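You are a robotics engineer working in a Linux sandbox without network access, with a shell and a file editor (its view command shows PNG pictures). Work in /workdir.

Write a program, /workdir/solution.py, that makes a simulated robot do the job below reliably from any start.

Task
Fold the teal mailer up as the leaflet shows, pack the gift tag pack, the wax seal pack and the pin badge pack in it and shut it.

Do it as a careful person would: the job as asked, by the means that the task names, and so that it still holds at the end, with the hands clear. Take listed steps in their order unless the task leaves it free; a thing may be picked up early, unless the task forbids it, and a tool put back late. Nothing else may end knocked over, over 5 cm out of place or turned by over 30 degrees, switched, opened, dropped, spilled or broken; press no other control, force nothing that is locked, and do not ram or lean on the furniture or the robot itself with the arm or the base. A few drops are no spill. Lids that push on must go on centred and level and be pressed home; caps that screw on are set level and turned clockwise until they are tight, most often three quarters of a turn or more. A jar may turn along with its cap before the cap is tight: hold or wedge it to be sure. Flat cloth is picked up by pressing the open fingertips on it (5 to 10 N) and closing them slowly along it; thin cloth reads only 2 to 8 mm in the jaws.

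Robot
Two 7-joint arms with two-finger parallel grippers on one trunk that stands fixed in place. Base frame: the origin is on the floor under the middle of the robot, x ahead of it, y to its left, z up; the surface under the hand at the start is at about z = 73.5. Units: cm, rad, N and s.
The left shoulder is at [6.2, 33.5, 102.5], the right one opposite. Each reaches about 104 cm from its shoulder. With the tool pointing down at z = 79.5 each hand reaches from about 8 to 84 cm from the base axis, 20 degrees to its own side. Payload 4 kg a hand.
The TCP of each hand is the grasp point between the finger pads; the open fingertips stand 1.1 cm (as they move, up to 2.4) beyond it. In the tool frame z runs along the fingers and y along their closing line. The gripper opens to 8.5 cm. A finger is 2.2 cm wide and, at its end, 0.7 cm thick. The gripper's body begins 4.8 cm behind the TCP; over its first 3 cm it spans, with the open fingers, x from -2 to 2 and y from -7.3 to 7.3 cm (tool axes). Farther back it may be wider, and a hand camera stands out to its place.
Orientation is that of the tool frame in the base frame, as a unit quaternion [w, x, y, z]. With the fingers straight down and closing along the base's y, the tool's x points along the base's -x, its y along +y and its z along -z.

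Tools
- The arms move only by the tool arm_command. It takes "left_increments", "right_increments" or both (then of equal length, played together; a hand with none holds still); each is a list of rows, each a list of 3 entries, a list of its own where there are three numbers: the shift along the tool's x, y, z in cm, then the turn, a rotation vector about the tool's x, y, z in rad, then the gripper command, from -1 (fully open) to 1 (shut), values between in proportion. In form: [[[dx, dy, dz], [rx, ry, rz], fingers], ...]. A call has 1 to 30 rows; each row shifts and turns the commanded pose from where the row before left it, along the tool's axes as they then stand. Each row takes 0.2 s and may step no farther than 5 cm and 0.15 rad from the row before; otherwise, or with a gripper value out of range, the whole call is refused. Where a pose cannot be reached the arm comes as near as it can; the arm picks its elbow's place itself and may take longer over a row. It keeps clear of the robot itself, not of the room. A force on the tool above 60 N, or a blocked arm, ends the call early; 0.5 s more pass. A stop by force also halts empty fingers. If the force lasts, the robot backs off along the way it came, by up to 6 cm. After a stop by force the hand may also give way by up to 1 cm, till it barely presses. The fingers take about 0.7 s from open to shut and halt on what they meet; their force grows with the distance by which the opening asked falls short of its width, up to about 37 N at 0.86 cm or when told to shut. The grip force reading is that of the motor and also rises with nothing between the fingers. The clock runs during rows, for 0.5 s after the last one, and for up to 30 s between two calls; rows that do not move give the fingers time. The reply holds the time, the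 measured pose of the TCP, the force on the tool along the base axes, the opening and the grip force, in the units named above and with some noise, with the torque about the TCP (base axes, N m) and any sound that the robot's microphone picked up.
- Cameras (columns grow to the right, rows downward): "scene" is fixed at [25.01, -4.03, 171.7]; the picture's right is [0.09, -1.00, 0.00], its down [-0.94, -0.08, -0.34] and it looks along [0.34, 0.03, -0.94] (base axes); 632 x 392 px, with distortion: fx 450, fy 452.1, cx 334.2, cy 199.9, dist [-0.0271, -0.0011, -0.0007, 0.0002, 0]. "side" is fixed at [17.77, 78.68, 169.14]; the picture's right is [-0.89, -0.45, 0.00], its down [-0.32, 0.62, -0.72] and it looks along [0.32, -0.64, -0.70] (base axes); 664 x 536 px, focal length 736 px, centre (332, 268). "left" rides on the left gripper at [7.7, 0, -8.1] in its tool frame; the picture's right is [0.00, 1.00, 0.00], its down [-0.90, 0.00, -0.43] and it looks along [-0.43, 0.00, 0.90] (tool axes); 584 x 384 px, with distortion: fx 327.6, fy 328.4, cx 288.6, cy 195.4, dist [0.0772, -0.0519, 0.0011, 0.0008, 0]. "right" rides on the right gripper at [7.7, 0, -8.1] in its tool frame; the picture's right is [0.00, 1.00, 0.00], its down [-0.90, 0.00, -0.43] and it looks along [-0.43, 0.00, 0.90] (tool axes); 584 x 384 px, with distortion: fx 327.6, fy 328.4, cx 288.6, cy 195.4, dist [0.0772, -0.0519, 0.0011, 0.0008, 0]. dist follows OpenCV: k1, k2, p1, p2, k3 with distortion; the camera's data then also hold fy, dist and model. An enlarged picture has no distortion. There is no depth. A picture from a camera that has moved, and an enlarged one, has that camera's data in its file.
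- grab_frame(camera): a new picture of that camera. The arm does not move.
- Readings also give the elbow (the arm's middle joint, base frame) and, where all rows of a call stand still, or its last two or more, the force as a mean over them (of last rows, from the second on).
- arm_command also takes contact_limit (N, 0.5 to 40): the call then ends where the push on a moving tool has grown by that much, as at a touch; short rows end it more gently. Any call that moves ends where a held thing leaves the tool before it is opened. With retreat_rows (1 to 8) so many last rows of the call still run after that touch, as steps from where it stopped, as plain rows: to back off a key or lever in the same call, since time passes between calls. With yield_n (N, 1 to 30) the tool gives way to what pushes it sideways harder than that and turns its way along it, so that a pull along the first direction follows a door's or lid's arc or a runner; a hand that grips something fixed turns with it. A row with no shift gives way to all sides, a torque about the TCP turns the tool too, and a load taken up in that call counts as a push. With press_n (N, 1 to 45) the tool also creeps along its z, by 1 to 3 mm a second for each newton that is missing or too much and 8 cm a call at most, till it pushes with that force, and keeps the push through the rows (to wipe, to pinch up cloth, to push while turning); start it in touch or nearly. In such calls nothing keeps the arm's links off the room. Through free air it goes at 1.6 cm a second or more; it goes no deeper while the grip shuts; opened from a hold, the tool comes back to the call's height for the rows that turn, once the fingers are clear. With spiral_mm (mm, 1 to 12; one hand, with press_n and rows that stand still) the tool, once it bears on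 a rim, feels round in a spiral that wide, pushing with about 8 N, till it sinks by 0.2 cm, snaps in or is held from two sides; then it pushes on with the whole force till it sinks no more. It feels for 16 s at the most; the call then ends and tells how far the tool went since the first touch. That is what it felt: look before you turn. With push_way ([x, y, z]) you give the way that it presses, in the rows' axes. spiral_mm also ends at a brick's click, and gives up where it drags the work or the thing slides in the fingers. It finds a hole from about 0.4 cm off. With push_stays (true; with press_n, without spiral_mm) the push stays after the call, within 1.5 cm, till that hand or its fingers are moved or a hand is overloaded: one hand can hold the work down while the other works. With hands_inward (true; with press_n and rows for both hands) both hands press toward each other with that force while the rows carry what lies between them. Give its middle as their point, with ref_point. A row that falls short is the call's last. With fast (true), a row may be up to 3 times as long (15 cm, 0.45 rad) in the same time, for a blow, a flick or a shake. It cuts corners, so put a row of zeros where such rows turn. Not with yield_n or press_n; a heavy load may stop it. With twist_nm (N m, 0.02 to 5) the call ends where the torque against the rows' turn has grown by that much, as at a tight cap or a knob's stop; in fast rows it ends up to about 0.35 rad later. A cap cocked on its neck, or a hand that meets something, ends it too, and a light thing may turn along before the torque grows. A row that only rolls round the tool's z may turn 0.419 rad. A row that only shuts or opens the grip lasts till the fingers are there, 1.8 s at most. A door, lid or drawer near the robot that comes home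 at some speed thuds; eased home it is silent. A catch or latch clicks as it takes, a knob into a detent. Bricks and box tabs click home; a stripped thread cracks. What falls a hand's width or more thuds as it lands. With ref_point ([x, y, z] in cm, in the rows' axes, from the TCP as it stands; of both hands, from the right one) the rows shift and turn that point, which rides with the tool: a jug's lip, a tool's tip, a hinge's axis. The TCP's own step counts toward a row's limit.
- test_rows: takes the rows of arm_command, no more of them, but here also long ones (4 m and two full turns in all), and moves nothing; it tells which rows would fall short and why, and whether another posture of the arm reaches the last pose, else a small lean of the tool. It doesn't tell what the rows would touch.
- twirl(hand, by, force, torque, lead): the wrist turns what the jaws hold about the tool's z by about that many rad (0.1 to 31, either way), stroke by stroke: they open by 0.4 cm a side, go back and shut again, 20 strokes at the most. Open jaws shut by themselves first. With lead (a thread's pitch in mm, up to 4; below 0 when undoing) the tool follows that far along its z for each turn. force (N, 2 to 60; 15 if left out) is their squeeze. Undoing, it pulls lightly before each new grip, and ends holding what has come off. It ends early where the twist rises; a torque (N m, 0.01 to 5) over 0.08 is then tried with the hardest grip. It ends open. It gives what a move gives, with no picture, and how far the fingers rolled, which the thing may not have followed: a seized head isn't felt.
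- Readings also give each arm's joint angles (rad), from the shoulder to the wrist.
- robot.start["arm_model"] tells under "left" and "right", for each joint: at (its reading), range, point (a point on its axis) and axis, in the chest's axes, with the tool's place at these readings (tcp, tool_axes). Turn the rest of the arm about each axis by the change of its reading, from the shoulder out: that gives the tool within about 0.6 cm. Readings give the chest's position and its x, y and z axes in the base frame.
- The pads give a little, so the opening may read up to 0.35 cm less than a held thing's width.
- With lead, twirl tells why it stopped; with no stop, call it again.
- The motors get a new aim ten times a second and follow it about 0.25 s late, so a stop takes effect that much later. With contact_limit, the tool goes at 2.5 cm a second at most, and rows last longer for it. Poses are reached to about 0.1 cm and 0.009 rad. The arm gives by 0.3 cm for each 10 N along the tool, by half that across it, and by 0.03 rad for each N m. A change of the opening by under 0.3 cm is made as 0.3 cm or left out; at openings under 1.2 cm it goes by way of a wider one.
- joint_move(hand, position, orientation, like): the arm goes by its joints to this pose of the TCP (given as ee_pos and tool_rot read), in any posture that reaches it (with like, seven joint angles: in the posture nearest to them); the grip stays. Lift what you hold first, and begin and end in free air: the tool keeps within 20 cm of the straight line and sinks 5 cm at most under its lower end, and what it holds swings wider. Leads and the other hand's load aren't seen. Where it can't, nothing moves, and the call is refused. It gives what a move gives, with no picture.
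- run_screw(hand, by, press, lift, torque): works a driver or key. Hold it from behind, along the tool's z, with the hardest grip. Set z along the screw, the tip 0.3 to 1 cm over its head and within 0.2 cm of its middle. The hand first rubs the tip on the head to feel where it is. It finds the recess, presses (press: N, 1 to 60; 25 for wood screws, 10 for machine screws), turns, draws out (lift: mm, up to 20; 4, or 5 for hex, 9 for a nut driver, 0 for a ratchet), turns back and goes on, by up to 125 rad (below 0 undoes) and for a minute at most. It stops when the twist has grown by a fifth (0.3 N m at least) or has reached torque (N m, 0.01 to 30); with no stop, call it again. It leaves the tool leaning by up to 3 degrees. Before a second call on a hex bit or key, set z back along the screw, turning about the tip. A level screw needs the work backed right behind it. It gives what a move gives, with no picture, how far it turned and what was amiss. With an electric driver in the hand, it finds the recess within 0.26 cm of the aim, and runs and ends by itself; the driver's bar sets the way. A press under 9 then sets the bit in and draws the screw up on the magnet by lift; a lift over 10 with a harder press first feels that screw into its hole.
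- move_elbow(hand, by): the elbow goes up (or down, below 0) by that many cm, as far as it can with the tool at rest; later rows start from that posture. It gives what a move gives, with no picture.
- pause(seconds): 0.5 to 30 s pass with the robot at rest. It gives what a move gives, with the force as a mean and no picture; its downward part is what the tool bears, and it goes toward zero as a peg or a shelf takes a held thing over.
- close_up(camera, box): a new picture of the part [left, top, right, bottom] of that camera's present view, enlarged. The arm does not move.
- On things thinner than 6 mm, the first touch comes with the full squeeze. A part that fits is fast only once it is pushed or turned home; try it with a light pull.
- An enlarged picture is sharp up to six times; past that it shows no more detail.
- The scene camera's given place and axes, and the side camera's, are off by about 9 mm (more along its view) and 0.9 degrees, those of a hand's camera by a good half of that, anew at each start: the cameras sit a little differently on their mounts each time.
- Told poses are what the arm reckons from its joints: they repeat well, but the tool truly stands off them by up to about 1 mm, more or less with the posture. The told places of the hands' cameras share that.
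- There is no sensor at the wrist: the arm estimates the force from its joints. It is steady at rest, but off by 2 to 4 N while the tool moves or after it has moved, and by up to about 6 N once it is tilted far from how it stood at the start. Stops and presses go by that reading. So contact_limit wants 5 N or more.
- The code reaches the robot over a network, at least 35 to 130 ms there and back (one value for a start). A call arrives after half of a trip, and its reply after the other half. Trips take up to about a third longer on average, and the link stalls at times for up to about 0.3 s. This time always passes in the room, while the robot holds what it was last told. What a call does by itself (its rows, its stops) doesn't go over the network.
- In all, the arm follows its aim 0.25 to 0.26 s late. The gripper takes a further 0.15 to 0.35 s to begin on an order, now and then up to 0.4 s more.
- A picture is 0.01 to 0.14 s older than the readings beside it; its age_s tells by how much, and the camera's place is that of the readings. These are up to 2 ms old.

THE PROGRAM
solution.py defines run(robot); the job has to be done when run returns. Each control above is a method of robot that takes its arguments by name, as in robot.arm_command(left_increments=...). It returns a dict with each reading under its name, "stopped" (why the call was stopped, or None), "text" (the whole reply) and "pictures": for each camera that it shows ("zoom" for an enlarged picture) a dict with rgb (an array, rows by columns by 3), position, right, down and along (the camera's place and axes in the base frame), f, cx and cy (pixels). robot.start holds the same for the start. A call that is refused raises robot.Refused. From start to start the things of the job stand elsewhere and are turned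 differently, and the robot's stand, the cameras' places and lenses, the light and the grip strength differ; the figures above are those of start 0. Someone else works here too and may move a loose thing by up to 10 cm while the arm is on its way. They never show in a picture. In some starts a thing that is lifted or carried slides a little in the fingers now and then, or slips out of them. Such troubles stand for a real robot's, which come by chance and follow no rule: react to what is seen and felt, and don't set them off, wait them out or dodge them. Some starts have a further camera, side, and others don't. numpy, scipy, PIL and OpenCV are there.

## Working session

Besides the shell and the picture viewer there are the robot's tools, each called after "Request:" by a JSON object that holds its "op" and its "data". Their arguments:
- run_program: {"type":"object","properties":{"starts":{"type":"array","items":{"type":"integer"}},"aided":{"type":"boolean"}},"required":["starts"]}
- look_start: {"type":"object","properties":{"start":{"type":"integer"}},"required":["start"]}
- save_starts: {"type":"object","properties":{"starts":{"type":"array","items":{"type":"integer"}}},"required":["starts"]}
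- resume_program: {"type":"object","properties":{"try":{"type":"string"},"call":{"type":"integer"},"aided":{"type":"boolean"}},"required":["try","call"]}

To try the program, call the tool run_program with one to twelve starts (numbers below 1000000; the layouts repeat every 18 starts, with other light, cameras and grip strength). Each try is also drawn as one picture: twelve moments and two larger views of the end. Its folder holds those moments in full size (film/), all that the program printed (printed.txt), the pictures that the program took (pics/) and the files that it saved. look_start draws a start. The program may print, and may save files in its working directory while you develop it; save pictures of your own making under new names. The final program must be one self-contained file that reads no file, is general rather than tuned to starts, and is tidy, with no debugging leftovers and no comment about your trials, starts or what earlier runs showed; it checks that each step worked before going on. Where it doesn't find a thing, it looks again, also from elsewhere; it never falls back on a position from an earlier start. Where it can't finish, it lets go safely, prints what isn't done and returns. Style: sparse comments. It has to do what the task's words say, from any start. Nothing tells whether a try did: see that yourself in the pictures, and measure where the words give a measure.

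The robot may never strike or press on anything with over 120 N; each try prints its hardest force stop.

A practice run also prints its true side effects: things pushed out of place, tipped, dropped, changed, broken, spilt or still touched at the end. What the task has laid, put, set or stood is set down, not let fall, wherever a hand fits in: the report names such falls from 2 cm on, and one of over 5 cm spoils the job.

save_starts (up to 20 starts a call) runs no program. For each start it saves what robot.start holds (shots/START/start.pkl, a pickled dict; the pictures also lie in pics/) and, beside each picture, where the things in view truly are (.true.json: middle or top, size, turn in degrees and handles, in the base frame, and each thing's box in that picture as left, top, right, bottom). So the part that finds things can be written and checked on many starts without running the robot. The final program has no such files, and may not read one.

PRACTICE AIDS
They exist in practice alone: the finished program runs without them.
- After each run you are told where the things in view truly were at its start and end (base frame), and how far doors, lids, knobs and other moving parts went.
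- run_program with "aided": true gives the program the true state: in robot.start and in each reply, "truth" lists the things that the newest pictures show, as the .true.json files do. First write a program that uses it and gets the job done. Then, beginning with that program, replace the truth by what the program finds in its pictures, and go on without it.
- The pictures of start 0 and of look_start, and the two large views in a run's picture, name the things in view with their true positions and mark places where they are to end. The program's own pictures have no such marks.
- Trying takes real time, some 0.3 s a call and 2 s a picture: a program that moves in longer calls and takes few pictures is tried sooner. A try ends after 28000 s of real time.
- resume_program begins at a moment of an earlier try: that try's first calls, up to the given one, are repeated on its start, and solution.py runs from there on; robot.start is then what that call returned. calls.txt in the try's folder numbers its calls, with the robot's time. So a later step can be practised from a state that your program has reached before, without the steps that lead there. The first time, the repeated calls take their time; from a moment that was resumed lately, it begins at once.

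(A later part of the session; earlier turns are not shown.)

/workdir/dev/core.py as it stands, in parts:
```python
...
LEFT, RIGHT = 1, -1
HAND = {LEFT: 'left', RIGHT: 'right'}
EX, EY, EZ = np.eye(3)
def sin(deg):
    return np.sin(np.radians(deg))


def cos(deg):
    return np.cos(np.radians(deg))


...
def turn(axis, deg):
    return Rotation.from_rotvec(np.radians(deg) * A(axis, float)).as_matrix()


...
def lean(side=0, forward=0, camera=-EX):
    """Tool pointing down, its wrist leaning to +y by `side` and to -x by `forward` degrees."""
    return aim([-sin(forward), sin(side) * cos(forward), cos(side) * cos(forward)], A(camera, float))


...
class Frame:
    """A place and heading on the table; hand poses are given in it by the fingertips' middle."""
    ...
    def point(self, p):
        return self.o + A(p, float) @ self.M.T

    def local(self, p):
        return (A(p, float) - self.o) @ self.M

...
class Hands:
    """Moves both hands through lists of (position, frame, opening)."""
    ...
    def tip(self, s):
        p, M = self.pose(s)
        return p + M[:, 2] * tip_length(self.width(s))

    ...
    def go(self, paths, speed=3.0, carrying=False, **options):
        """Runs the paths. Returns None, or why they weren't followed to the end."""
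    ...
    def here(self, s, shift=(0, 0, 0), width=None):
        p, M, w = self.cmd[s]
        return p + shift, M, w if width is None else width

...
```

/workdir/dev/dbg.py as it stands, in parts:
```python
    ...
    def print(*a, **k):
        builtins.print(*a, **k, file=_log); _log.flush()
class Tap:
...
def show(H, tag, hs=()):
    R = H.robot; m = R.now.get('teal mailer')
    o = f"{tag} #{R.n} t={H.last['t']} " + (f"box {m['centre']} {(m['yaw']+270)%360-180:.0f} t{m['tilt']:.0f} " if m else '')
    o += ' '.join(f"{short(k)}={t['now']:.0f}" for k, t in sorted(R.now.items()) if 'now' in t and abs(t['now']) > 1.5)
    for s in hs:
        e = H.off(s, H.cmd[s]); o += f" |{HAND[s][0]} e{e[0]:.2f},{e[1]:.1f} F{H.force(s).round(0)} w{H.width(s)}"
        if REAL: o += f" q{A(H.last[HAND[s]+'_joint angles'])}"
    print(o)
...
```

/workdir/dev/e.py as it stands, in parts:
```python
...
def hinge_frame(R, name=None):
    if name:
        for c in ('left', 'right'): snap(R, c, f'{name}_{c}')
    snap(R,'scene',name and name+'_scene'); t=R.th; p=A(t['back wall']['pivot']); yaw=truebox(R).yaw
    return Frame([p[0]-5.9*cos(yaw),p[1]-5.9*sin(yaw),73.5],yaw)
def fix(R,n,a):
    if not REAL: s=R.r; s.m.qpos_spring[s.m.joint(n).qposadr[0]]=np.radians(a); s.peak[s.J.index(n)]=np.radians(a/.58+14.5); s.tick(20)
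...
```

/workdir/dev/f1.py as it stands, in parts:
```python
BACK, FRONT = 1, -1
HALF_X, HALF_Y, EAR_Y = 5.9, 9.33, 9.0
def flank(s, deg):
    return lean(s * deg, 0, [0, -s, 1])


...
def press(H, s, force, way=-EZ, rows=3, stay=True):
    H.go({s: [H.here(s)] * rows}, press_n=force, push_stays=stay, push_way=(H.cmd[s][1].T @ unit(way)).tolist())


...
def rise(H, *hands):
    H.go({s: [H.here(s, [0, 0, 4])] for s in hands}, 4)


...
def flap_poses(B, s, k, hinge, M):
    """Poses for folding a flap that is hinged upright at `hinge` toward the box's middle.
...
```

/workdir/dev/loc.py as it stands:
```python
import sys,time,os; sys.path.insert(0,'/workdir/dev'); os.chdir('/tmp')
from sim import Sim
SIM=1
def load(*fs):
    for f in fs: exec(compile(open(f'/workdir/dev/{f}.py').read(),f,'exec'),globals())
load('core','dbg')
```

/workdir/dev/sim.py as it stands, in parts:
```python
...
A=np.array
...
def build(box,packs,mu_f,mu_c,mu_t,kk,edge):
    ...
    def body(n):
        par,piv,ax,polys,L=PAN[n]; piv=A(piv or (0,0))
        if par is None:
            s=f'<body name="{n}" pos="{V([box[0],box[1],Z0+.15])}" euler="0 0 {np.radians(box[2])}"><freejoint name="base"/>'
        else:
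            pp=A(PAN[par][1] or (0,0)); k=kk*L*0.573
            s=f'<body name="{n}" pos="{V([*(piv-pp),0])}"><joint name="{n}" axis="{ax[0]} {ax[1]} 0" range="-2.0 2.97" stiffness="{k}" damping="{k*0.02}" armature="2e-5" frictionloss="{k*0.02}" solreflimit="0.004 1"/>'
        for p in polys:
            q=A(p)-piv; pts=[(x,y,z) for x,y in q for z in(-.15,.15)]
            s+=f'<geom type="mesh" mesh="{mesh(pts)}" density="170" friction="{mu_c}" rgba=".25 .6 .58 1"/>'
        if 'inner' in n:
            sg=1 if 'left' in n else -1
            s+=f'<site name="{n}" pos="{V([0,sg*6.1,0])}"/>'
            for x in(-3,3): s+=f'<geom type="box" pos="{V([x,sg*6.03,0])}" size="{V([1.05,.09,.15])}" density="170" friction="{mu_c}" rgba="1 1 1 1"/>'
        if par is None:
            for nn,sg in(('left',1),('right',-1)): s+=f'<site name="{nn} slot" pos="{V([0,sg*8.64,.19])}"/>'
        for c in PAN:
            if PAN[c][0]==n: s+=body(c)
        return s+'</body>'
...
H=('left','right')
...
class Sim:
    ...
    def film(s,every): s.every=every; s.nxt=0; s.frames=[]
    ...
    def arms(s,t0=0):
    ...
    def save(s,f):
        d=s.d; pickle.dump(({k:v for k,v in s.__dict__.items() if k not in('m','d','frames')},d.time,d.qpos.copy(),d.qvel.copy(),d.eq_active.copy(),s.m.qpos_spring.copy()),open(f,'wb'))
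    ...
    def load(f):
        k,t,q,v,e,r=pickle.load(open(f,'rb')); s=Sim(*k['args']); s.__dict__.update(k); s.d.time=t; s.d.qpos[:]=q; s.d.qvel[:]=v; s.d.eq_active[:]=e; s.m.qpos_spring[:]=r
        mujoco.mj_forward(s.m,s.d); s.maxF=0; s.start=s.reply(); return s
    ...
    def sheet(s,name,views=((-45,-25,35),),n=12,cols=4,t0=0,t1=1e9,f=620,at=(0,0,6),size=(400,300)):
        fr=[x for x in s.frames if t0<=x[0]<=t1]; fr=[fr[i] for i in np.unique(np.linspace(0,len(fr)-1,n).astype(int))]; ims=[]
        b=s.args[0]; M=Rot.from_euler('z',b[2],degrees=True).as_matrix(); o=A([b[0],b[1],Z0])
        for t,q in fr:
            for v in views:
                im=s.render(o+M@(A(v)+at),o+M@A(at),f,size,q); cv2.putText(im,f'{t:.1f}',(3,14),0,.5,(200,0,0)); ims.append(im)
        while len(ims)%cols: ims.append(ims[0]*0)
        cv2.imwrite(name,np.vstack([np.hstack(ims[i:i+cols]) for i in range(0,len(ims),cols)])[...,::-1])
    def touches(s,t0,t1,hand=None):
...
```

```bash
cd /workdir
sed -i 's/frictionloss="{k\*0.02}"/frictionloss="{k*0.065}"/' dev/sim.py
cp dev/f2.py dev/f2_old.py
cat > dev/f2.py <<'E'


def between(B, C, f):
    return Frame(B.o + f * (C.o - B.o), B.yaw + f * (C.yaw - B.yaw))


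def drag(H, B, C):
    """Moves the mailer from B to C under the fingertips of both hands."""
    push = dict(press_n=12, push_way=(H.cmd[LEFT][1].T @ -EZ).tolist())
    H.go({s: [H.here(s)] * 4 for s in HAND}, **push)
    spots = {s: B.local(H.tip(s)) for s in HAND}
    frames = [between(B, C, f) for f in (.25, .5, .75, 1, 1, 1)]
    H.go({s: [H.here(s, F.point(spots[s]) - B.point(spots[s])) for F in frames] for s in HAND}, 1.2, **push)


def front_grip(B, s, width=0.0, back=0.0):
    M = flank(s, 30)
    return B(A([-HALF_X, s * 3.8, 3.0]) - M[:, 2] * back, M, width)


def curl_side(H, B, s, edge):
    """Swings the side flap out over the table's edge, picks it up there and bends it over."""
    C = Frame([edge + 4.5, *B.o[1:]], s * 11)
    M = flank(s, 42)

    def at(f, x, y, z):
        F = between(B, C, f)
        N = turn(EZ, B.yaw - F.yaw) @ M
        return F(A([x, s * y, z]) - N[:, 0] * 1.1, N)

    def arc(f, x, angle, r):
        return at(f, x, HALF_Y + r * cos(angle), r * sin(angle))

    H.go({s: [at(f, -4.5, 27.5, 7) for f in (0.5, 1)], -s: [front_grip(between(B, C, f), -s) for f in (0.5, 1)]}, 2.5)
    H.go({s: [at(1, -4.5, 24, 0.5), at(1, -4.5, 21.4, -2.3), at(1, -4.5, 20.8, -2.2)]}); show(H, 'below', HAND)
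    way = [(1, -4.5, 5, 11.5), (1, -4.3, 20, 11.2), (0.7, -3.8, 35, 10.9), (0.3, -3, 50, 10.7), (0, -2.2, 65, 10.5),
           (0, -1.4, 80, 10.3), (0, -0.7, 95, 10.1)]
    over = [at(0, 0, 5.8, 8.7), at(0, 0, 4.8, 7.4)]
    H.go({s: [arc(*w) for w in way] + over, -s: [front_grip(between(B, C, w[0]), -s) for w in way]}); show(H, 'curled', HAND)
    H.go({s: [at(0, 0, 6.5, 10), at(0, 0, 11, 12)]})


def raise_back(H, B, s):
    """Pushes the lid by its wing till the back wall stands upright."""
    M = flank(s, 42)
    behind = [B([2, s * 18, 14], M), B([12, s * 17, 14], M), B([12, s * 9.8, 13], M)]
    H.go({s: behind + [B([5.6, s * 9.8, 13], M)] * 2}); show(H, 'pushed', HAND)
    H.go({s: [B([8.5, s * 9.8, 13], M)]}, 1.5)
    H.go({s: [B([11, s * 17, 14], M), B([2, s * 23, 12], M)]}, 4); show(H, 'upright', HAND)


def lock_side(H, B, s):
    """Rolls the inner wall over the ears and squeezes the double wall shut."""
    def inner(y, z, tilt, width):
        M = lean(s * tilt)
        return B(A([0, s * y, z]) + M[:, 1] * s * width / 2, M, width)

    def both(a, b):
        d = A(a) - b
        return inner(*a, np.degrees(np.arctan2(d[1], -d[0])), np.hypot(*d))

    H.go({s: [B([0, s * 24, 10], lean(s * 35, 0, [-1, -s * .8, 0]), 3), inner(20, 7.6, 30, 8.4)]}, 4)
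    H.go({s: [inner(y, z, 30, 8.4) for y, z in ((14.5, 7.6), (11, 8.2), (9.4, 8.1))]}); show(H, 'up', HAND)
    for a, b in (((8, 7.8), (12.7, 4.6)), ((6.4, 7.6), (10.9, 4.5)), ((5.2, 7.2), (9.65, 4.2)), ((5.1, 5.8), (9.55, 3.6)), ((5.8, 4.3), (9.55, 3.1)),
                 ((6.9, 3.2), (9.5, 2.9)), ((7.9, 2.9), (9.5, 2.9)), ((8.3, 2.9), (9.48, 2.9)), ((8.65, 2.9), (9.35, 2.9))):
        H.go({s: [both(a, b)] * 2}, 1.5); show(H, str(a), [s])
    H.go({s: [inner(7.5, 3.2, 0, 3)] * 3 + [inner(7.5, 9, 0, 3)]}); show(H, 'open', HAND)
E
cat > dev/e2.py <<'E'
def sides(R, H, edge):
    B = hinge_frame(R)
    rise(H, LEFT); H.go({LEFT: [B([-2, 16, 13], flank(LEFT, 35), 5)], RIGHT: [B([-3, -24, 10], flank(RIGHT, 42))]}, 4)
    for s in (RIGHT, LEFT):
        if s == LEFT:
            H.go({LEFT: [front_grip(B, LEFT, 4)] * 3 + [front_grip(B, LEFT, 4, 7), B([-4, 24, 11], flank(LEFT, 42))]}, 4)
            H.go({RIGHT: [B([-3, -10, 12], lean(-15, 0, [-1, 1, 0]), 5)]}, 4)
        H.go({-s: [front_grip(B, -s, 5, 7), front_grip(B, -s, 5)] + [front_grip(B, -s)] * 3}); show(H, 'gripped', HAND)
        curl_side(H, B, s, edge); hinge_frame(R, f'curled{s}'); show(H, 'curled')
        raise_back(H, B, s)
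        lock_side(H, B, s); hinge_frame(R, f'locked{s}'); show(H, 'locked')
    return B
E
cat > dev/t4.py <<'E'
exec(open('/workdir/dev/loc.py').read()); load('f1','f2','e','e2')
s=Sim.load('/tmp/b.pkl'); fix(Tap(s),'back wall',80); fix(Tap(s),'front wall',80); s.film(.1); R=Tap(s); H=Hands(R); t=s.d.time; sides(R,H,41); print(s.arms(t),s.maxF); s.save('/tmp/c.pkl')
s.sheet('/workdir/v/a.png',n=20,cols=5,t0=t+3,t1=t+32,views=((-50,-12,22),),at=(-4,-9,6),f=480,size=(280,220))
E
time python3 dev/t4.py | sed -E 's/ +/ /g; s/\. / /g; s/\.\]/]/g' | cut -c1-210
```

```text
gripped #4 t=93.3 box [47.0, -4.5, 73.7] 2 t0 bw=79 fw=90 lbe=91 lfe=91 rbe=91 rfe=91 |l e0.93,0.1 F[ 0 -0 0] w0.28 |r e0.02,0.0 F[-0 -0 -0] w0
below #6 t=96.6 box [45.6, -4.5, 73.7] -11 t0 bw=79 fw=89 lbe=91 lfe=91 rbe=91 rfe=91 |l e0.93,0.1 F[-0 -0 0] w0.28 |r e0.03,0.0 F[-0 -0 -0] w0
curled #7 t=100.0 box [47.1, -4.5, 73.7] 2 t0 bw=79 fw=90 lbe=92 lfe=91 rbe=99 rfe=91 riw=56 row=80 rwt=55 |l e1.01,0.4 F[ 1 0 -2] w0.28 |r e0.23,0.2 F[-3 1 7] w0
curled #11 t=101.4 box [47.0, -4.5, 73.7] 2 t1 bw=79 fw=89 lbe=92 lfe=91 rbe=94 rfe=91 riw=31 row=44 rwt=34
pushed #12 t=104.8 box [47.0, -4.5, 73.7] 2 t1 bw=92 fw=89 lbe=92 lfe=91 lid=11 rbe=93 rfe=91 riw=28 rlw=8 row=38 rwt=30 |l e0.95,0.2 F[-0 0 -0] w0.28 |r e0.03,0.0 F[0 0 0] w0
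upright #14 t=107.3 box [47.0, -4.5, 73.7] 2 t1 bw=79 fw=89 lbe=92 lfe=91 rbe=93 rfe=91 riw=28 rlw=3 row=38 rwt=30 |l e0.93,0.1 F[ 0 0 -0] w0.28 |r e0.07,0.0 F[0 0 0] w0
up #16 t=112.1 box [47.0, -4.5, 73.7] 2 t1 bw=79 fw=89 lbe=92 lfe=91 rbe=93 rfe=91 riw=40 rlw=3 row=64 rwt=45 |l e0.94,0.2 F[ 0 1 -0] w0.28 |r e0.07,0.1 F[-0 -0 0] w8.4
(8, 7.8) #17 t=113.3 box [47.0, -4.5, 73.7] 2 t1 bw=79 fw=89 lbe=92 lfe=91 rbe=93 rfe=91 riw=46 rlw=3 row=65 rwt=52 |r e0.05,0.0 F[-0 -0 1] w5.69
(6.4, 7.6) #18 t=114.5 box [47.0, -4.5, 73.7] 2 t1 bw=78 fw=89 lbe=92 lfe=91 rbe=93 rfe=91 riw=47 rlw=3 row=71 rwt=52 |r e0.07,0.0 F[-0 -1 1] w5.47
(5.2, 7.2) #19 t=115.4 box [47.0, -4.4, 73.7] 2 t0 bw=78 fw=90 lbe=92 lfe=91 rbe=93 rfe=91 riw=44 rlw=2 row=86 rwt=47 |r e0.12,0.1 F[ 0 -2 3] w5.38
(5.1, 5.8) #20 t=116.4 box [47.0, -4.4, 73.7] 2 t0 bw=79 fw=90 lbe=92 lfe=91 rbe=93 rfe=91 riw=51 rlw=2 row=88 rwt=58 |r e0.08,0.1 F[-0 -1 2] w4.97
(5.8, 4.3) #21 t=117.6 box [47.0, -4.4, 73.7] 2 t0 bw=79 fw=90 lbe=92 lfe=91 rbe=90 rfe=91 riw=63 rlw=2 row=87 rwt=69 |r e0.09,0.1 F[ 0 -0 2] w3.94
(6.9, 3.2) #22 t=118.8 box [47.0, -4.4, 73.7] 2 t0 bw=79 fw=90 lbe=92 lfe=91 rbe=89 rfe=91 riw=82 rlw=2 row=88 rwt=72 |r e0.12,0.1 F[ 0 -0 3] w2.63
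(7.9, 2.9) #23 t=119.8 box [47.0, -4.4, 73.7] 2 t0 bw=80 fw=90 lbe=92 lfe=91 rbe=91 rfe=91 riw=97 rlw=2 row=90 rwt=73 |r e0.08,0.2 F[ 0 -0 2] w1.62
(8.3, 2.9) #24 t=120.7 box [47.0, -4.5, 73.7] 2 t0 bw=80 fw=90 lbe=92 lfe=91 rbe=90 rfe=90 riw=104 rlw=2 row=90 rwt=73 |r e0.07,0.2 F[ 0 -0 2] w1.2
 click
(8.65, 2.9) #25 t=121.7 box [47.0, -4.5, 73.7] 2 t0 bw=81 fw=90 lbe=92 lfe=91 rbe=90 rfe=90 riw=100 rlw=2 row=90 rwt=80 |r e0.09,0.2 F[-0 1 3] w0.94
open #26 t=123.5 box [47.0, -4.5, 73.7] 2 t0 bw=81 fw=90 lbe=92 lfe=91 rbe=90 rfe=90 riw=98 rlw=2 row=89 rwt=81 |l e0.94,0.1 F[-0 -0 0] w0.28 |r e0.04,0.0 F[-0 0 0] w3.0
locked #29 t=123.5 box [47.0, -4.5, 73.7] 2 t0 bw=81 fw=89 lbe=92 lfe=91 rbe=90 rfe=90 riw=98 rlw=2 row=89 rwt=81
gripped #32 t=131.6 box [47.0, -4.5, 73.7] 2 t0 bw=82 fw=90 lbe=92 lfe=91 rbe=90 rfe=90 riw=97 rlw=2 row=89 rwt=82 |l e0.91,0.1 F[-0 -0 0] w0 |r e0.02,0.1 F[-0 1 0] w0.28
below #34 t=135.0 box [45.5, -4.5, 73.7] 11 t0 bw=82 fw=90 lbe=92 lfe=91 rbe=90 rfe=90 riw=96 rlw=2 row=89 rwt=84 |l e0.87,0.3 F[-1 1 1] w0 |r e0.02,0.1 F[-0 0 0] w0.28
curled #35 t=138.4 box [47.0, -4.6, 73.7] 2 t0 bw=82 fw=90 lbe=88 lfe=91 liw=53 low=84 lwt=71 rbe=90 rfe=90 riw=94 row=89 rwt=85 |l e0.84,0.1 F[-0 0 3] w0 |r e0.01,0.2 F[-1 -1 -2] w0.28
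curled #39 t=139.8 box [47.0, -4.5, 73.7] 2 t0 bw=82 fw=90 lbe=88 lfe=91 liw=29 low=48 lwt=40 rbe=90 rfe=90 riw=94 row=89 rwt=86
pushed #40 t=143.1 box [47.0, -4.5, 73.8] 2 t1 bw=91 fw=89 lbe=90 lfe=91 liw=24 llw=7 low=38 lwt=34 lid=18 rbe=90 rfe=90 riw=94 row=90 rwt=85 |l e0.92,0.1 F[0 0 0] w0 |r e0.02,0.1 F[-12 -4 -4] w0.03
upright #42 t=145.7 box [47.0, -4.5, 73.9] 2 t2 bw=82 fw=88 lbe=90 lfe=91 liw=23 llw=3 low=40 lwt=33 lid=10 rbe=90 rfe=90 riw=94 row=89 rwt=86 |l e0.91,0.1 F[0 0 0] w0 |r e0.01,0.1 F[-1 0 -0] w0.28
up #44 t=150.5 box [47.0, -4.6, 73.9] 2 t1 bw=82 fw=89 lbe=90 lfe=91 liw=39 llw=3 low=74 lwt=56 lid=10 rbe=90 rfe=90 riw=94 row=89 rwt=86 |l e0.85,0.1 F[-0 1 2] w8.4 |r e0.02,0.1 F[-0 -0 -1] w0.28
(8, 7.8) #45 t=151.6 box [47.0, -4.6, 73.9] 2 t1 bw=82 fw=89 lbe=90 lfe=91 liw=42 llw=3 low=83 lwt=60 lid=10 rbe=90 rfe=90 riw=94 row=89 rwt=86 |l e0.86,0.1 F[-1 1 2] w5.69
(6.4, 7.6) #46 t=152.8 box [47.0, -4.6, 73.9] 2 t1 bw=82 fw=89 lbe=90 lfe=91 liw=45 llw=3 low=80 lwt=61 lid=10 rbe=90 rfe=90 riw=94 row=89 rwt=86 |l e0.89,0.0 F[-0 1 1] w5.47
(5.2, 7.2) #47 t=153.8 box [47.0, -4.7, 73.9] 2 t2 bw=82 fw=90 lbe=90 lfe=91 liw=46 llw=3 low=87 lwt=58 lid=10 rbe=90 rfe=90 riw=94 row=89 rwt=86 |l e0.82,0.3 F[-0 3 3] w5.38
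(5.1, 5.8) #48 t=154.8 box [47.0, -4.7, 73.9] 2 t1 bw=82 fw=89 lbe=90 lfe=91 liw=51 llw=3 low=90 lwt=68 lid=10 rbe=90 rfe=90 riw=94 row=89 rwt=86 |l e0.85,0.1 F[-0 1 2] w4.97
(5.8, 4.3) #49 t=156.0 box [47.0, -4.7, 73.9] 2 t2 bw=82 fw=90 lbe=90 lfe=91 liw=67 llw=3 low=87 lwt=73 lid=10 rbe=90 rfe=90 riw=94 row=89 rwt=86 |l e0.82,0.2 F[0 3 3] w3.95
(6.9, 3.2) #50 t=157.1 box [47.0, -4.7, 74.0] 2 t2 bw=82 fw=90 lbe=90 lfe=91 liw=80 llw=3 low=88 lwt=79 lid=10 rbe=90 rfe=90 riw=94 row=89 rwt=86 |l e0.79,0.2 F[0 2 4] w2.63
(7.9, 2.9) #51 t=158.1 box [47.0, -4.8, 73.9] 2 t2 bw=82 fw=90 lbe=90 lfe=91 liw=90 llw=3 low=90 lwt=83 lid=10 rbe=90 rfe=90 riw=94 row=89 rwt=86 |l e0.87,0.1 F[1 3 2] w1.62
(8.3, 2.9) #52 t=159.1 box [47.0, -4.8, 73.9] 2 t2 bw=82 fw=90 lbe=91 lfe=91 liw=95 llw=3 low=90 lwt=83 lid=10 rbe=90 rfe=90 riw=94 row=89 rwt=86 |l e0.87,0.1 F[1 4 2] w1.21
 click
(8.65, 2.9) #53 t=160.1 box [47.0, -4.7, 73.9] 2 t1 bw=82 fw=90 lbe=90 lfe=90 liw=98 llw=3 low=90 lwt=82 lid=10 rbe=90 rfe=90 riw=94 row=89 rwt=86 |l e0.85,0.6 F[-0 4 2] w0.95
open #54 t=161.9 box [47.0, -4.7, 73.9] 2 t2 bw=82 fw=90 lbe=90 lfe=90 liw=95 llw=3 low=89 lwt=85 lid=11 rbe=90 rfe=90 riw=94 row=89 rwt=86 |l e0.99,0.1 F[0 0 0] w3.0 |r e0.01,0.1 F[ 0 -1 -0] w0.28
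locked #57 t=161.9 box [47.0, -4.7, 73.9] 2 t2 bw=82 fw=90 lbe=90 lfe=90 liw=95 llw=3 low=89 lwt=85 lid=11 rbe=90 rfe=90 riw=94 row=89 rwt=86
l: short 0.0@93.4 q6min 0.00 q7max 2.68 q4max 2.30; r: short 0.0@131.8 q6min 0.32 q7max 2.71 q4max 2.17; arm gap 18.6@158.2 35.29591737646749
real	0m13.776s
user	0m13.783s
sys	0m0.064s
```

```bash
cd /workdir; sed -i 's/B(\[5.6, s \* 9.8, 13\], M)/B([6.1, s * 9.8, 13], M)/' dev/f2.py
sed -i 's/^        raise_back(H, B, s)/        if s == RIGHT: raise_back(H, B, s)\n        else: H.go({s: [B([0, s * 23, 11], flank(s, 42))]}, 4)/; s/^    rise(H, LEFT); H.go({LEFT: \[B(\[-2, 16/    H.loaded.add(LEFT); rise(H, LEFT); H.go({LEFT: [B([-2, 16/' dev/e2.py
cat > dev/f3.py <<'E'


LID = A([6.2, 0, 6.46])
LID_LENGTH, WING_Y = 11.29, 8.2


def lid_grip(B, s, width=0.0, back=0.0):
    M = flank(s, 60)
    return B(LID + [0, s * 6.0, 7.3] - M[:, 2] * back, M, width)


def tuck(H, B, s):
    M = flank(s, 60)

    def at(angle, out):
        return B(LID + [out * cos(angle) - 3.8 * sin(angle), s * 4, LID_LENGTH + 3.8 * cos(angle) + out * sin(angle)], M)

    H.go({s: [B([5, s * 19, 21], M), B([11, s * 13, 21], M), at(0, 4)]}, 4)
    arc = [at(a, 1.0) for a in (0, 25, 50, 75, 100)]
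    H.go({s: arc + arc[-1:]}); show(H, 'tuck', HAND)
    H.go({s: [at(75, 1.2), at(50, 2.0), B([5, s * 12, 24], M)]})


def wing(H, B, s):
    """Folds the wing flat onto the lid and keeps hold of both."""
    M = flank(s, 60)
    at, fold, away = flap_poses(B, s, BACK, LID + [0, s * WING_Y, 5.6], M)
    H.go({s: [at(-1, 11), at(-5, 9), at(-5, 3), at(-2.4, 3.2)]}, 4)
    H.go({s: fold}); show(H, 'wing', HAND)
    return away + [at(4.4, 9, 2.0)]


def backstop(H, B):
    M = turn(EZ, -40) @ flank(LEFT, 55)
    H.go({LEFT: [B([11, 19, 10], M), B([11, 6, 4], M), B([7.4, 4.5, 3], M)]}, 4)


def shut(H, B):
    """Takes the lid's front corner between two fingers and steers the tuck flap in."""
    def straddle(lid, fold, r, forward, slack=0.0, width=None):
        M = lean(0, forward, EY)
        corner = LID + LID_LENGTH * A([-cos(lid), 0, sin(lid)]) + [0, 3, 0]
        a = lid - fold
        front = A([-r * cos(a) + 0.15 * sin(a), 0, r * sin(a) + 0.15 * cos(a)])
        across = A([cos(forward), 0, sin(forward)])
        gap = (0.15 - front @ [sin(lid), 0, cos(lid)]) / sin(lid + forward) + slack
        rear = corner + front + across * gap
        return B(rear - across * (width or gap) / 2, M, width or gap)

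    first = straddle(88, 50, 4, 0, 2.5)
    H.go({RIGHT: [(first[0] + [0, -8, 5], lean(-25, 0, EY), 5), (first[0] + [0, 0, 4], *first[1:])]}, 4)
    for w in ((88, 55, 4, 0, 2.5), (76, 75, 4, 0, 2), (63, 90, 4, 8, 1.2), (50, 102, 3.7, 16, 0.4), (40, 112, 3.5, 22), (30, 115, 3.3, 25), (19, 112, 3.1, 25)):
        H.go({RIGHT: [straddle(*w)] * 2}, 2); show(H, str(w[:2]), HAND)
    H.go({RIGHT: [straddle(19, 112, 3.1, 25, 0, 8.4)] * 3}); show(H, 'wide', HAND)
    M = lean(0, 15, EY)
    H.go({RIGHT: [B(A([-2.5, 3, 7.2]) - M @ [0, 0, 0] - A([cos(15), 0, sin(15)]) * 4.2, M, 8.4)] * 2}, 1.5); show(H, 'down', HAND)
    press(H, RIGHT, 10, rows=6, stay=False); show(H, 'pressed', HAND)
    H.go({RIGHT: [H.here(RIGHT, [0, 0, 4]), H.here(RIGHT, [0, -3, 12])]}, 2); show(H, 'free', HAND)
E
cat > dev/e3.py <<'E'
def lids(R, H, B):
    H.go({RIGHT: [front_grip(B, RIGHT, 4)] * 3 + [front_grip(B, RIGHT, 4, 7), B([-2, -22, 16], flank(RIGHT, 50))],
          LEFT: [B([0, 14, 14], lean(10), 3)] + [B([0, 20, 16], lean(30, 0, [-1, -1, 0]), 4)] * 2 + [lid_grip(B, LEFT, 6, 12)]}, 4)
    H.go({LEFT: [lid_grip(B, LEFT, 6)] + [lid_grip(B, LEFT)] * 3}); show(H, 'lid held', HAND)
    tuck(H, B, RIGHT); hinge_frame(R, 'tuck'); show(H, 'tuck rest')
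    right = wing(H, B, RIGHT)
    H.go({LEFT: [lid_grip(B, LEFT, 4)] * 3 + [lid_grip(B, LEFT, 4, 11)]})
    left = wing(H, B, LEFT)
    H.go({LEFT: left}); show(H, 'left wing', HAND)
    H.go({RIGHT: right}); hinge_frame(R, 'wings'); show(H, 'wings', HAND)
    backstop(H, B); show(H, 'backstop', HAND)
    shut(H, B)
    H.go({LEFT: [H.here(LEFT, [3, 2, 2]), H.here(LEFT, [3, 12, 12])]}); hinge_frame(R, 'shut'); show(H, 'end')
E
cat > dev/t5.py <<'E'
exec(open('/workdir/dev/loc.py').read()); load('f1','f2','f3','e','e2','e3')
s=Sim.load('/tmp/c.pkl'); s.film(.1); R=Tap(s); H=Hands(R); t=s.d.time; H.cmd[RIGHT]=H.here(RIGHT,width=0); lids(R,H,hinge_frame(R)); print(s.arms(t),s.maxF); s.save('/tmp/d.pkl')
s.sheet('/workdir/v/a.png',n=30,cols=6,t0=t+3,views=((-30,-45,22),),at=(0,0,12),f=420,size=(250,210))
E
cat > C <<'E'
#!/bin/bash
sed -E 's/ q\[[^]]*\]//g; s/, 73\.[678]\]/]/; s/ t0 / /; s/ +/ /g; s/\. / /g; s/\.\]/]/g; /joints allow/d' | sed -E "s/ ($1)=-?[0-9]+//g" | cut -c1-${2:-200}
E
chmod +x C; python3 dev/t4.py | tail -2 | ./C x; python3 dev/t5.py | ./C '[lr][bf]e|[lr]iw|[lr]ow|[lr]wt'
```

```text
locked #55 t=156.9 box [47.1, -5.6] 2 bw=88 fw=89 lbe=90 lfe=90 liw=93 low=89 lwt=86 rbe=98 rfe=92 riw=83 rlw=2 row=64 rwt=37
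l: short 0.0@93.4 q6min 0.03 q7max 2.62 q4max 2.30; r: short 0.0@131.6 q6min 0.31 q7max 2.71 q4max 2.17; arm gap 18.2@154.6 63.373071181828735
lid held #3 t=164.3 box [47.1, -7.4] 2 bw=87 fw=84 lid=3 rlw=2 |l e0.03,0.1 F[ 0 0 -0] w0.29 |r e0.81,0.9 F[0 0 0] w0
tuck #5 t=168.4 box [46.6, -6.9] -3 bw=89 fw=82 llw=5 lid=2 rlw=2 tf=115 |l e0.05,0.6 F[-2 -2 -0] w0.34 |r e0.49,1.0 F[ 2 -0 7] w0
tuck rest #9 t=170.0 box [46.9, -7.4] 2 bw=84 fw=82 lid=6 rlw=2 tf=62
wing #11 t=175.0 box [44.8, -5.9, 73.9] -13 t2 bw=83 fw=82 llw=15 lid=7 rlw=22 tf=60 |l e0.05,0.5 F[-1 1 -1] w0.47 |r e0.65,1.0 F[ 1 -1 1] w0.9
wing #14 t=181.9 box [44.4, -5.4] -15 bw=84 fw=82 llw=13 lid=5 rlw=11 tf=60 |l e0.03,0.1 F[-0 0 -0] w0.9 |r e0.67,0.9 F[ 0 -0 0] w0.9
left wing #15 t=184.3 box [44.2, -5.5] -14 bw=84 fw=82 llw=6 lid=5 rlw=10 tf=60 |l e0.05,0.0 F[0 0 0] w6.55 |r e0.66,0.9 F[ 0 -0 0] w0.9
wings #19 t=186.7 box [43.4, -5.6] -18 bw=84 fw=82 llw=6 rlw=10 tf=60 |l e0.03,0.0 F[0 0 0] w6.55 |r e0.81,0.9 F[ 0 -0 0] w6.55
backstop #20 t=189.7 box [43.4, -5.6] -18 bw=84 fw=82 llw=6 rlw=10 tf=60 |l e0.05,0.0 F[0 0 0] w0 |r e0.81,0.9 F[ 0 -0 0] w6.55
(88, 55) #22 t=193.6 box [43.4, -5.6] -18 t1 bw=83 fw=82 llw=6 rlw=10 tf=73 |l e0.03,0.0 F[0 0 0] w0 |r e0.52,1.0 F[-0 0 1] w5.84
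(76, 75) #23 t=194.8 box [43.5, -6.7] -19 bw=82 fw=82 llw=6 lid=17 rlw=10 tf=90 |l e0.03,0.0 F[0 0 0] w0 |r e0.45,1.0 F[-0 1 3] w6.1
(63, 90) #24 t=196.0 box [44.7, -8.0] -23 bw=82 fw=82 llw=6 lid=39 rlw=-7 tf=91 |l e0.03,0.0 F[0 0 0] w0 |r e0.41,1.0 F[-1 1 2] w5.59
(50, 102) #25 t=197.2 box [46.1, -9.3] -23 bw=82 fw=82 llw=6 lid=59 rlw=-7 tf=74 |l e0.03,0.0 F[0 0 0] w0 |r e0.42,0.9 F[-0 1 1] w4.56
(40, 112) #26 t=198.1 box [46.7, -9.8] -22 bw=83 fw=82 llw=5 lid=70 rlw=-4 tf=68 |l e0.03,0.0 F[0 0 0] w0 |r e0.41,0.9 F[-1 0 1] w3.91
(30, 115) #27 t=199.1 box [46.9, -10.0] -22 bw=83 fw=82 llw=-3 lid=77 rlw=-3 tf=62 |l e0.03,0.0 F[0 0 0] w0 |r e0.39,0.9 F[-0 1 2] w3.92
(19, 112) #28 t=200.1 box [47.2, -10.2] -23 bw=83 fw=82 llw=-16 lid=86 rlw=-3 tf=51 |l e0.03,0.0 F[0 0 0] w0 |r e0.32,0.9 F[1 0 5] w4.44
wide #29 t=201.5 box [47.3, -10.2] -22 bw=84 fw=84 llw=-16 lid=86 tf=52 |l e0.03,0.0 F[0 0 0] w0 |r e0.36,0.8 F[0 0 2] w8.41
down #30 t=202.7 box [46.8, -10.5, 74.3] -18 t6 bw=85 fw=83 llw=-28 lid=94 rlw=-10 tf=10 |l e0.03,0.0 F[0 0 0] w0 |r e0.18,0.6 F[3 1 9] w8.42
pressed #31 t=204.4 box [46.8, -10.5, 74.2] -18 t6 bw=85 fw=83 llw=-29 lid=94 rlw=-11 tf=7 |l e0.03,0.0 F[0 0 0] w0 |r e0.00,0.0 F[ 3 1 10] w8.43
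free #32 t=206.4 box [45.9, -10.4] -6 bw=85 fw=83 llw=-10 lid=48 tf=36 |l e0.03,0.0 F[0 0 0] w0 |r e0.00,0.0 F[0 0 0] w8.4
end #36 t=208.4 box [45.9, -10.4] -6 bw=84 fw=83 llw=-10 lid=47 tf=36
l: short 0.0@160.4 q6min 0.71 q7max 2.54 q4max 1.90; r: short 0.0@157.6 q6min 0.20 q7max 2.46 q4max 2.14; arm gap 21.6@157.2 35.12330802454358
```

View /workdir/v/a.png

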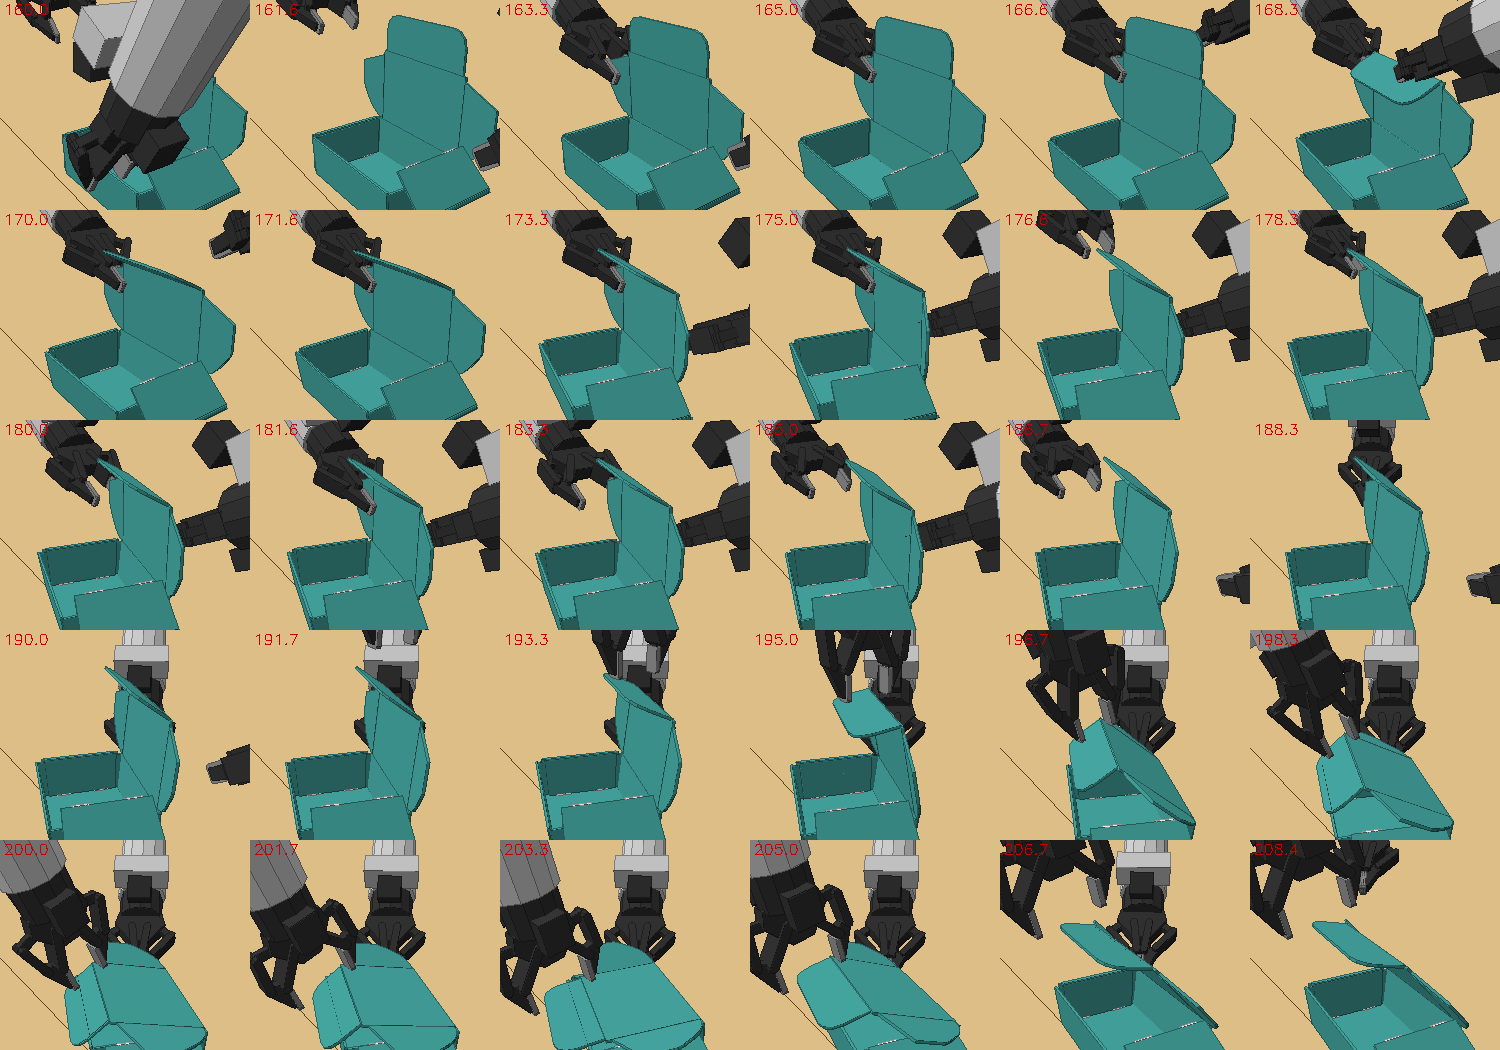

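```bash
cd /workdir; cat >> dev/t4.py <<'E'
s.touches(t+10,t+36,'right')
E
python3 dev/t4.py | ./C 'l[bf]e' 1500 | sed -n '1,19p;$p'
```

```text
gripped #4 t=93.3 box [47.0, -4.6] 2 bw=80 fw=90 rbe=91 rfe=91 |l e0.06,0.1 F[-0 -0 0] w0.28 |r e0.02,0.0 F[-0 -0 -0] w0
below #6 t=96.6 box [45.5, -4.6] -11 bw=80 fw=90 rbe=91 rfe=91 |l e0.06,0.1 F[0 0 0] w0.28 |r e0.03,0.0 F[-0 -0 -0] w0
curled #7 t=100.0 box [47.1, -4.5] 2 bw=79 fw=90 rbe=94 rfe=91 riw=50 row=82 rwt=61 |l e0.04,0.3 F[ 0 1 -1] w0.28 |r e0.14,0.1 F[-1 -0 3] w0
curled #11 t=101.4 box [47.0, -4.5] 2 t1 bw=78 fw=89 rbe=93 rfe=91 riw=28 row=46 rwt=35
pushed #12 t=104.6 box [47.0, -4.5] 2 bw=92 fw=90 lid=9 rbe=93 rfe=91 riw=24 rlw=6 row=40 rwt=31 |l e0.05,0.1 F[-0 -0 -0] w0.28 |r e0.03,0.0 F[ 0 -0 0] w0
upright #14 t=107.1 box [47.0, -4.5] 2 bw=80 fw=90 rbe=93 rfe=91 riw=24 rlw=3 row=40 rwt=31 |l e0.06,0.1 F[-0 -0 0] w0.28 |r e0.07,0.0 F[0 0 0] w0
up #16 t=111.9 box [47.0, -4.5] 2 t2 bw=78 fw=88 rbe=93 rfe=91 riw=37 rlw=2 row=66 rwt=47 |l e0.06,0.1 F[-0 0 -0] w0.28 |r e0.07,0.1 F[ 0 -1 1] w8.4
(8, 7.8) #17 t=113.1 box [47.0, -4.5] 2 t1 bw=78 fw=88 rbe=93 rfe=91 riw=43 rlw=2 row=68 rwt=54 |r e0.06,0.1 F[-0 -1 1] w5.69
(6.4, 7.6) #18 t=114.3 box [47.0, -4.5] 2 t1 bw=78 fw=88 rbe=92 rfe=91 riw=46 rlw=2 row=71 rwt=55 |r e0.06,0.0 F[ 0 -1 1] w5.47
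(5.2, 7.2) #19 t=115.2 box [47.0, -4.4] 2 t1 bw=78 fw=89 rbe=92 rfe=91 riw=42 rlw=2 row=86 rwt=50 |r e0.11,0.1 F[ 0 -2 2] w5.38
(5.1, 5.8) #20 t=116.2 box [47.0, -4.4] 2 t1 bw=78 fw=89 rbe=92 rfe=91 riw=50 rlw=2 row=87 rwt=60 |r e0.08,0.0 F[-0 -1 1] w4.97
(5.8, 4.3) #21 t=117.4 box [47.0, -4.4] 2 t1 bw=79 fw=89 low=-2 rbe=89 rfe=91 riw=61 rlw=2 row=87 rwt=71 |r e0.08,0.1 F[-0 -0 2] w3.94
(6.9, 3.2) #22 t=118.6 box [47.0, -4.4] 2 t1 bw=79 fw=90 low=-2 rbe=89 rfe=91 riw=84 rlw=2 row=88 rwt=71 |r e0.11,0.1 F[-0 -0 3] w2.63
(7.9, 2.9) #23 t=119.6 box [47.0, -4.4] 2 t1 bw=79 fw=90 low=-2 rbe=90 rfe=91 riw=100 rlw=2 row=90 rwt=70 |r e0.08,0.2 F[ 0 -0 2] w1.62
(8.3, 2.9) #24 t=120.5 box [47.0, -4.4] 2 t1 bw=79 fw=90 low=-2 rbe=90 rfe=90 riw=107 rlw=2 row=90 rwt=70 |r e0.07,0.2 F[ 0 -0 2] w1.2
(8.65, 2.9) #25 t=121.5 box [47.0, -4.4] 2 t1 bw=79 fw=89 low=-2 rbe=90 rfe=90 riw=112 rlw=2 row=90 rwt=69 |r e0.11,0.6 F[ 0 -0 3] w0.91
open #26 t=123.3 box [47.0, -4.5] 2 t1 bw=79 fw=89 rbe=88 rfe=90 riw=60 row=45 rwt=37 |l e0.06,0.1 F[-0 -0 0] w0.28 |r e0.04,0.0 F[ 0 -0 0] w3.0
locked #29 t=123.3 box [47.0, -4.5] 2 t1 bw=80 fw=89 rbe=88 rfe=90 riw=60 row=45 rwt=37
gripped #32 t=131.4 box [47.0, -6.2] -1 bw=90 fw=92 rbe=142 rfe=95 riw=72 rlw=2 row=67 rwt=47 |l e0.06,0.0 F[-0 0 -0] w0 |r e0.52,0.8 F[-6 1 18] w0.38
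98.5 r:pad0-riw | 98.6 r:pad0-riw r:pad1-riw | 99.4 r:pad1-riw | 99.5 r:pad0-riw r:pad1-riw | 100.3 r:pad1-riw | 100.6 r:pad0-riw r:pad1-riw | 100.8 r:pad1-riw | 100.9 r:pad0-riw r:pad1-riw | 101.2 r:pad1-riw | 101.3 r:pad0-riw r:pad1-riw | 101.5 r:pad1-riw | 101.6 | 103.8 r:foll1-rlw | 104.0 | 104.2 r:foll1-rlw | 104.4 | 104.5 r:foll1-rlw | 105.1 | 105.4 r:foll1-rlw | 105.5 | 105.6 r:foll1-rlw | 105.7 | 111.0 r:pad0-riw | 112.2 | 112.3 r:pad0-riw | 114.1 r:pad0-riw r:pad1-row | 114.5 r:pad1-row | 114.7 r:pad0-riw r:pad1-row | 115.4 r:pad0-riw | 116.0 r:pad0-riw r:pad1-row | 116.2 r:pad0-riw | 116.3 r:pad0-riw r:pad1-row | 116.4 r:pad0-riw | 116.6 r:pad0-riw r:pad1-row | 116.9 r:pad0-riw | 117.0 r:pad0-riw r:pad1-row | 117.1 r:pad0-riw | 117.4 r:pad0-riw r:pad1-row | 117.5 r:pad0-riw | 118.0 r:pad0-riw r:pad1-row | 118.8 r:pad0-riw | 119.0 r:pad0-riw r:pad1-row | 121.9 r:pad0-riw | 122.6 | 122.8 r:pad0-riw | 122.9 | 
```

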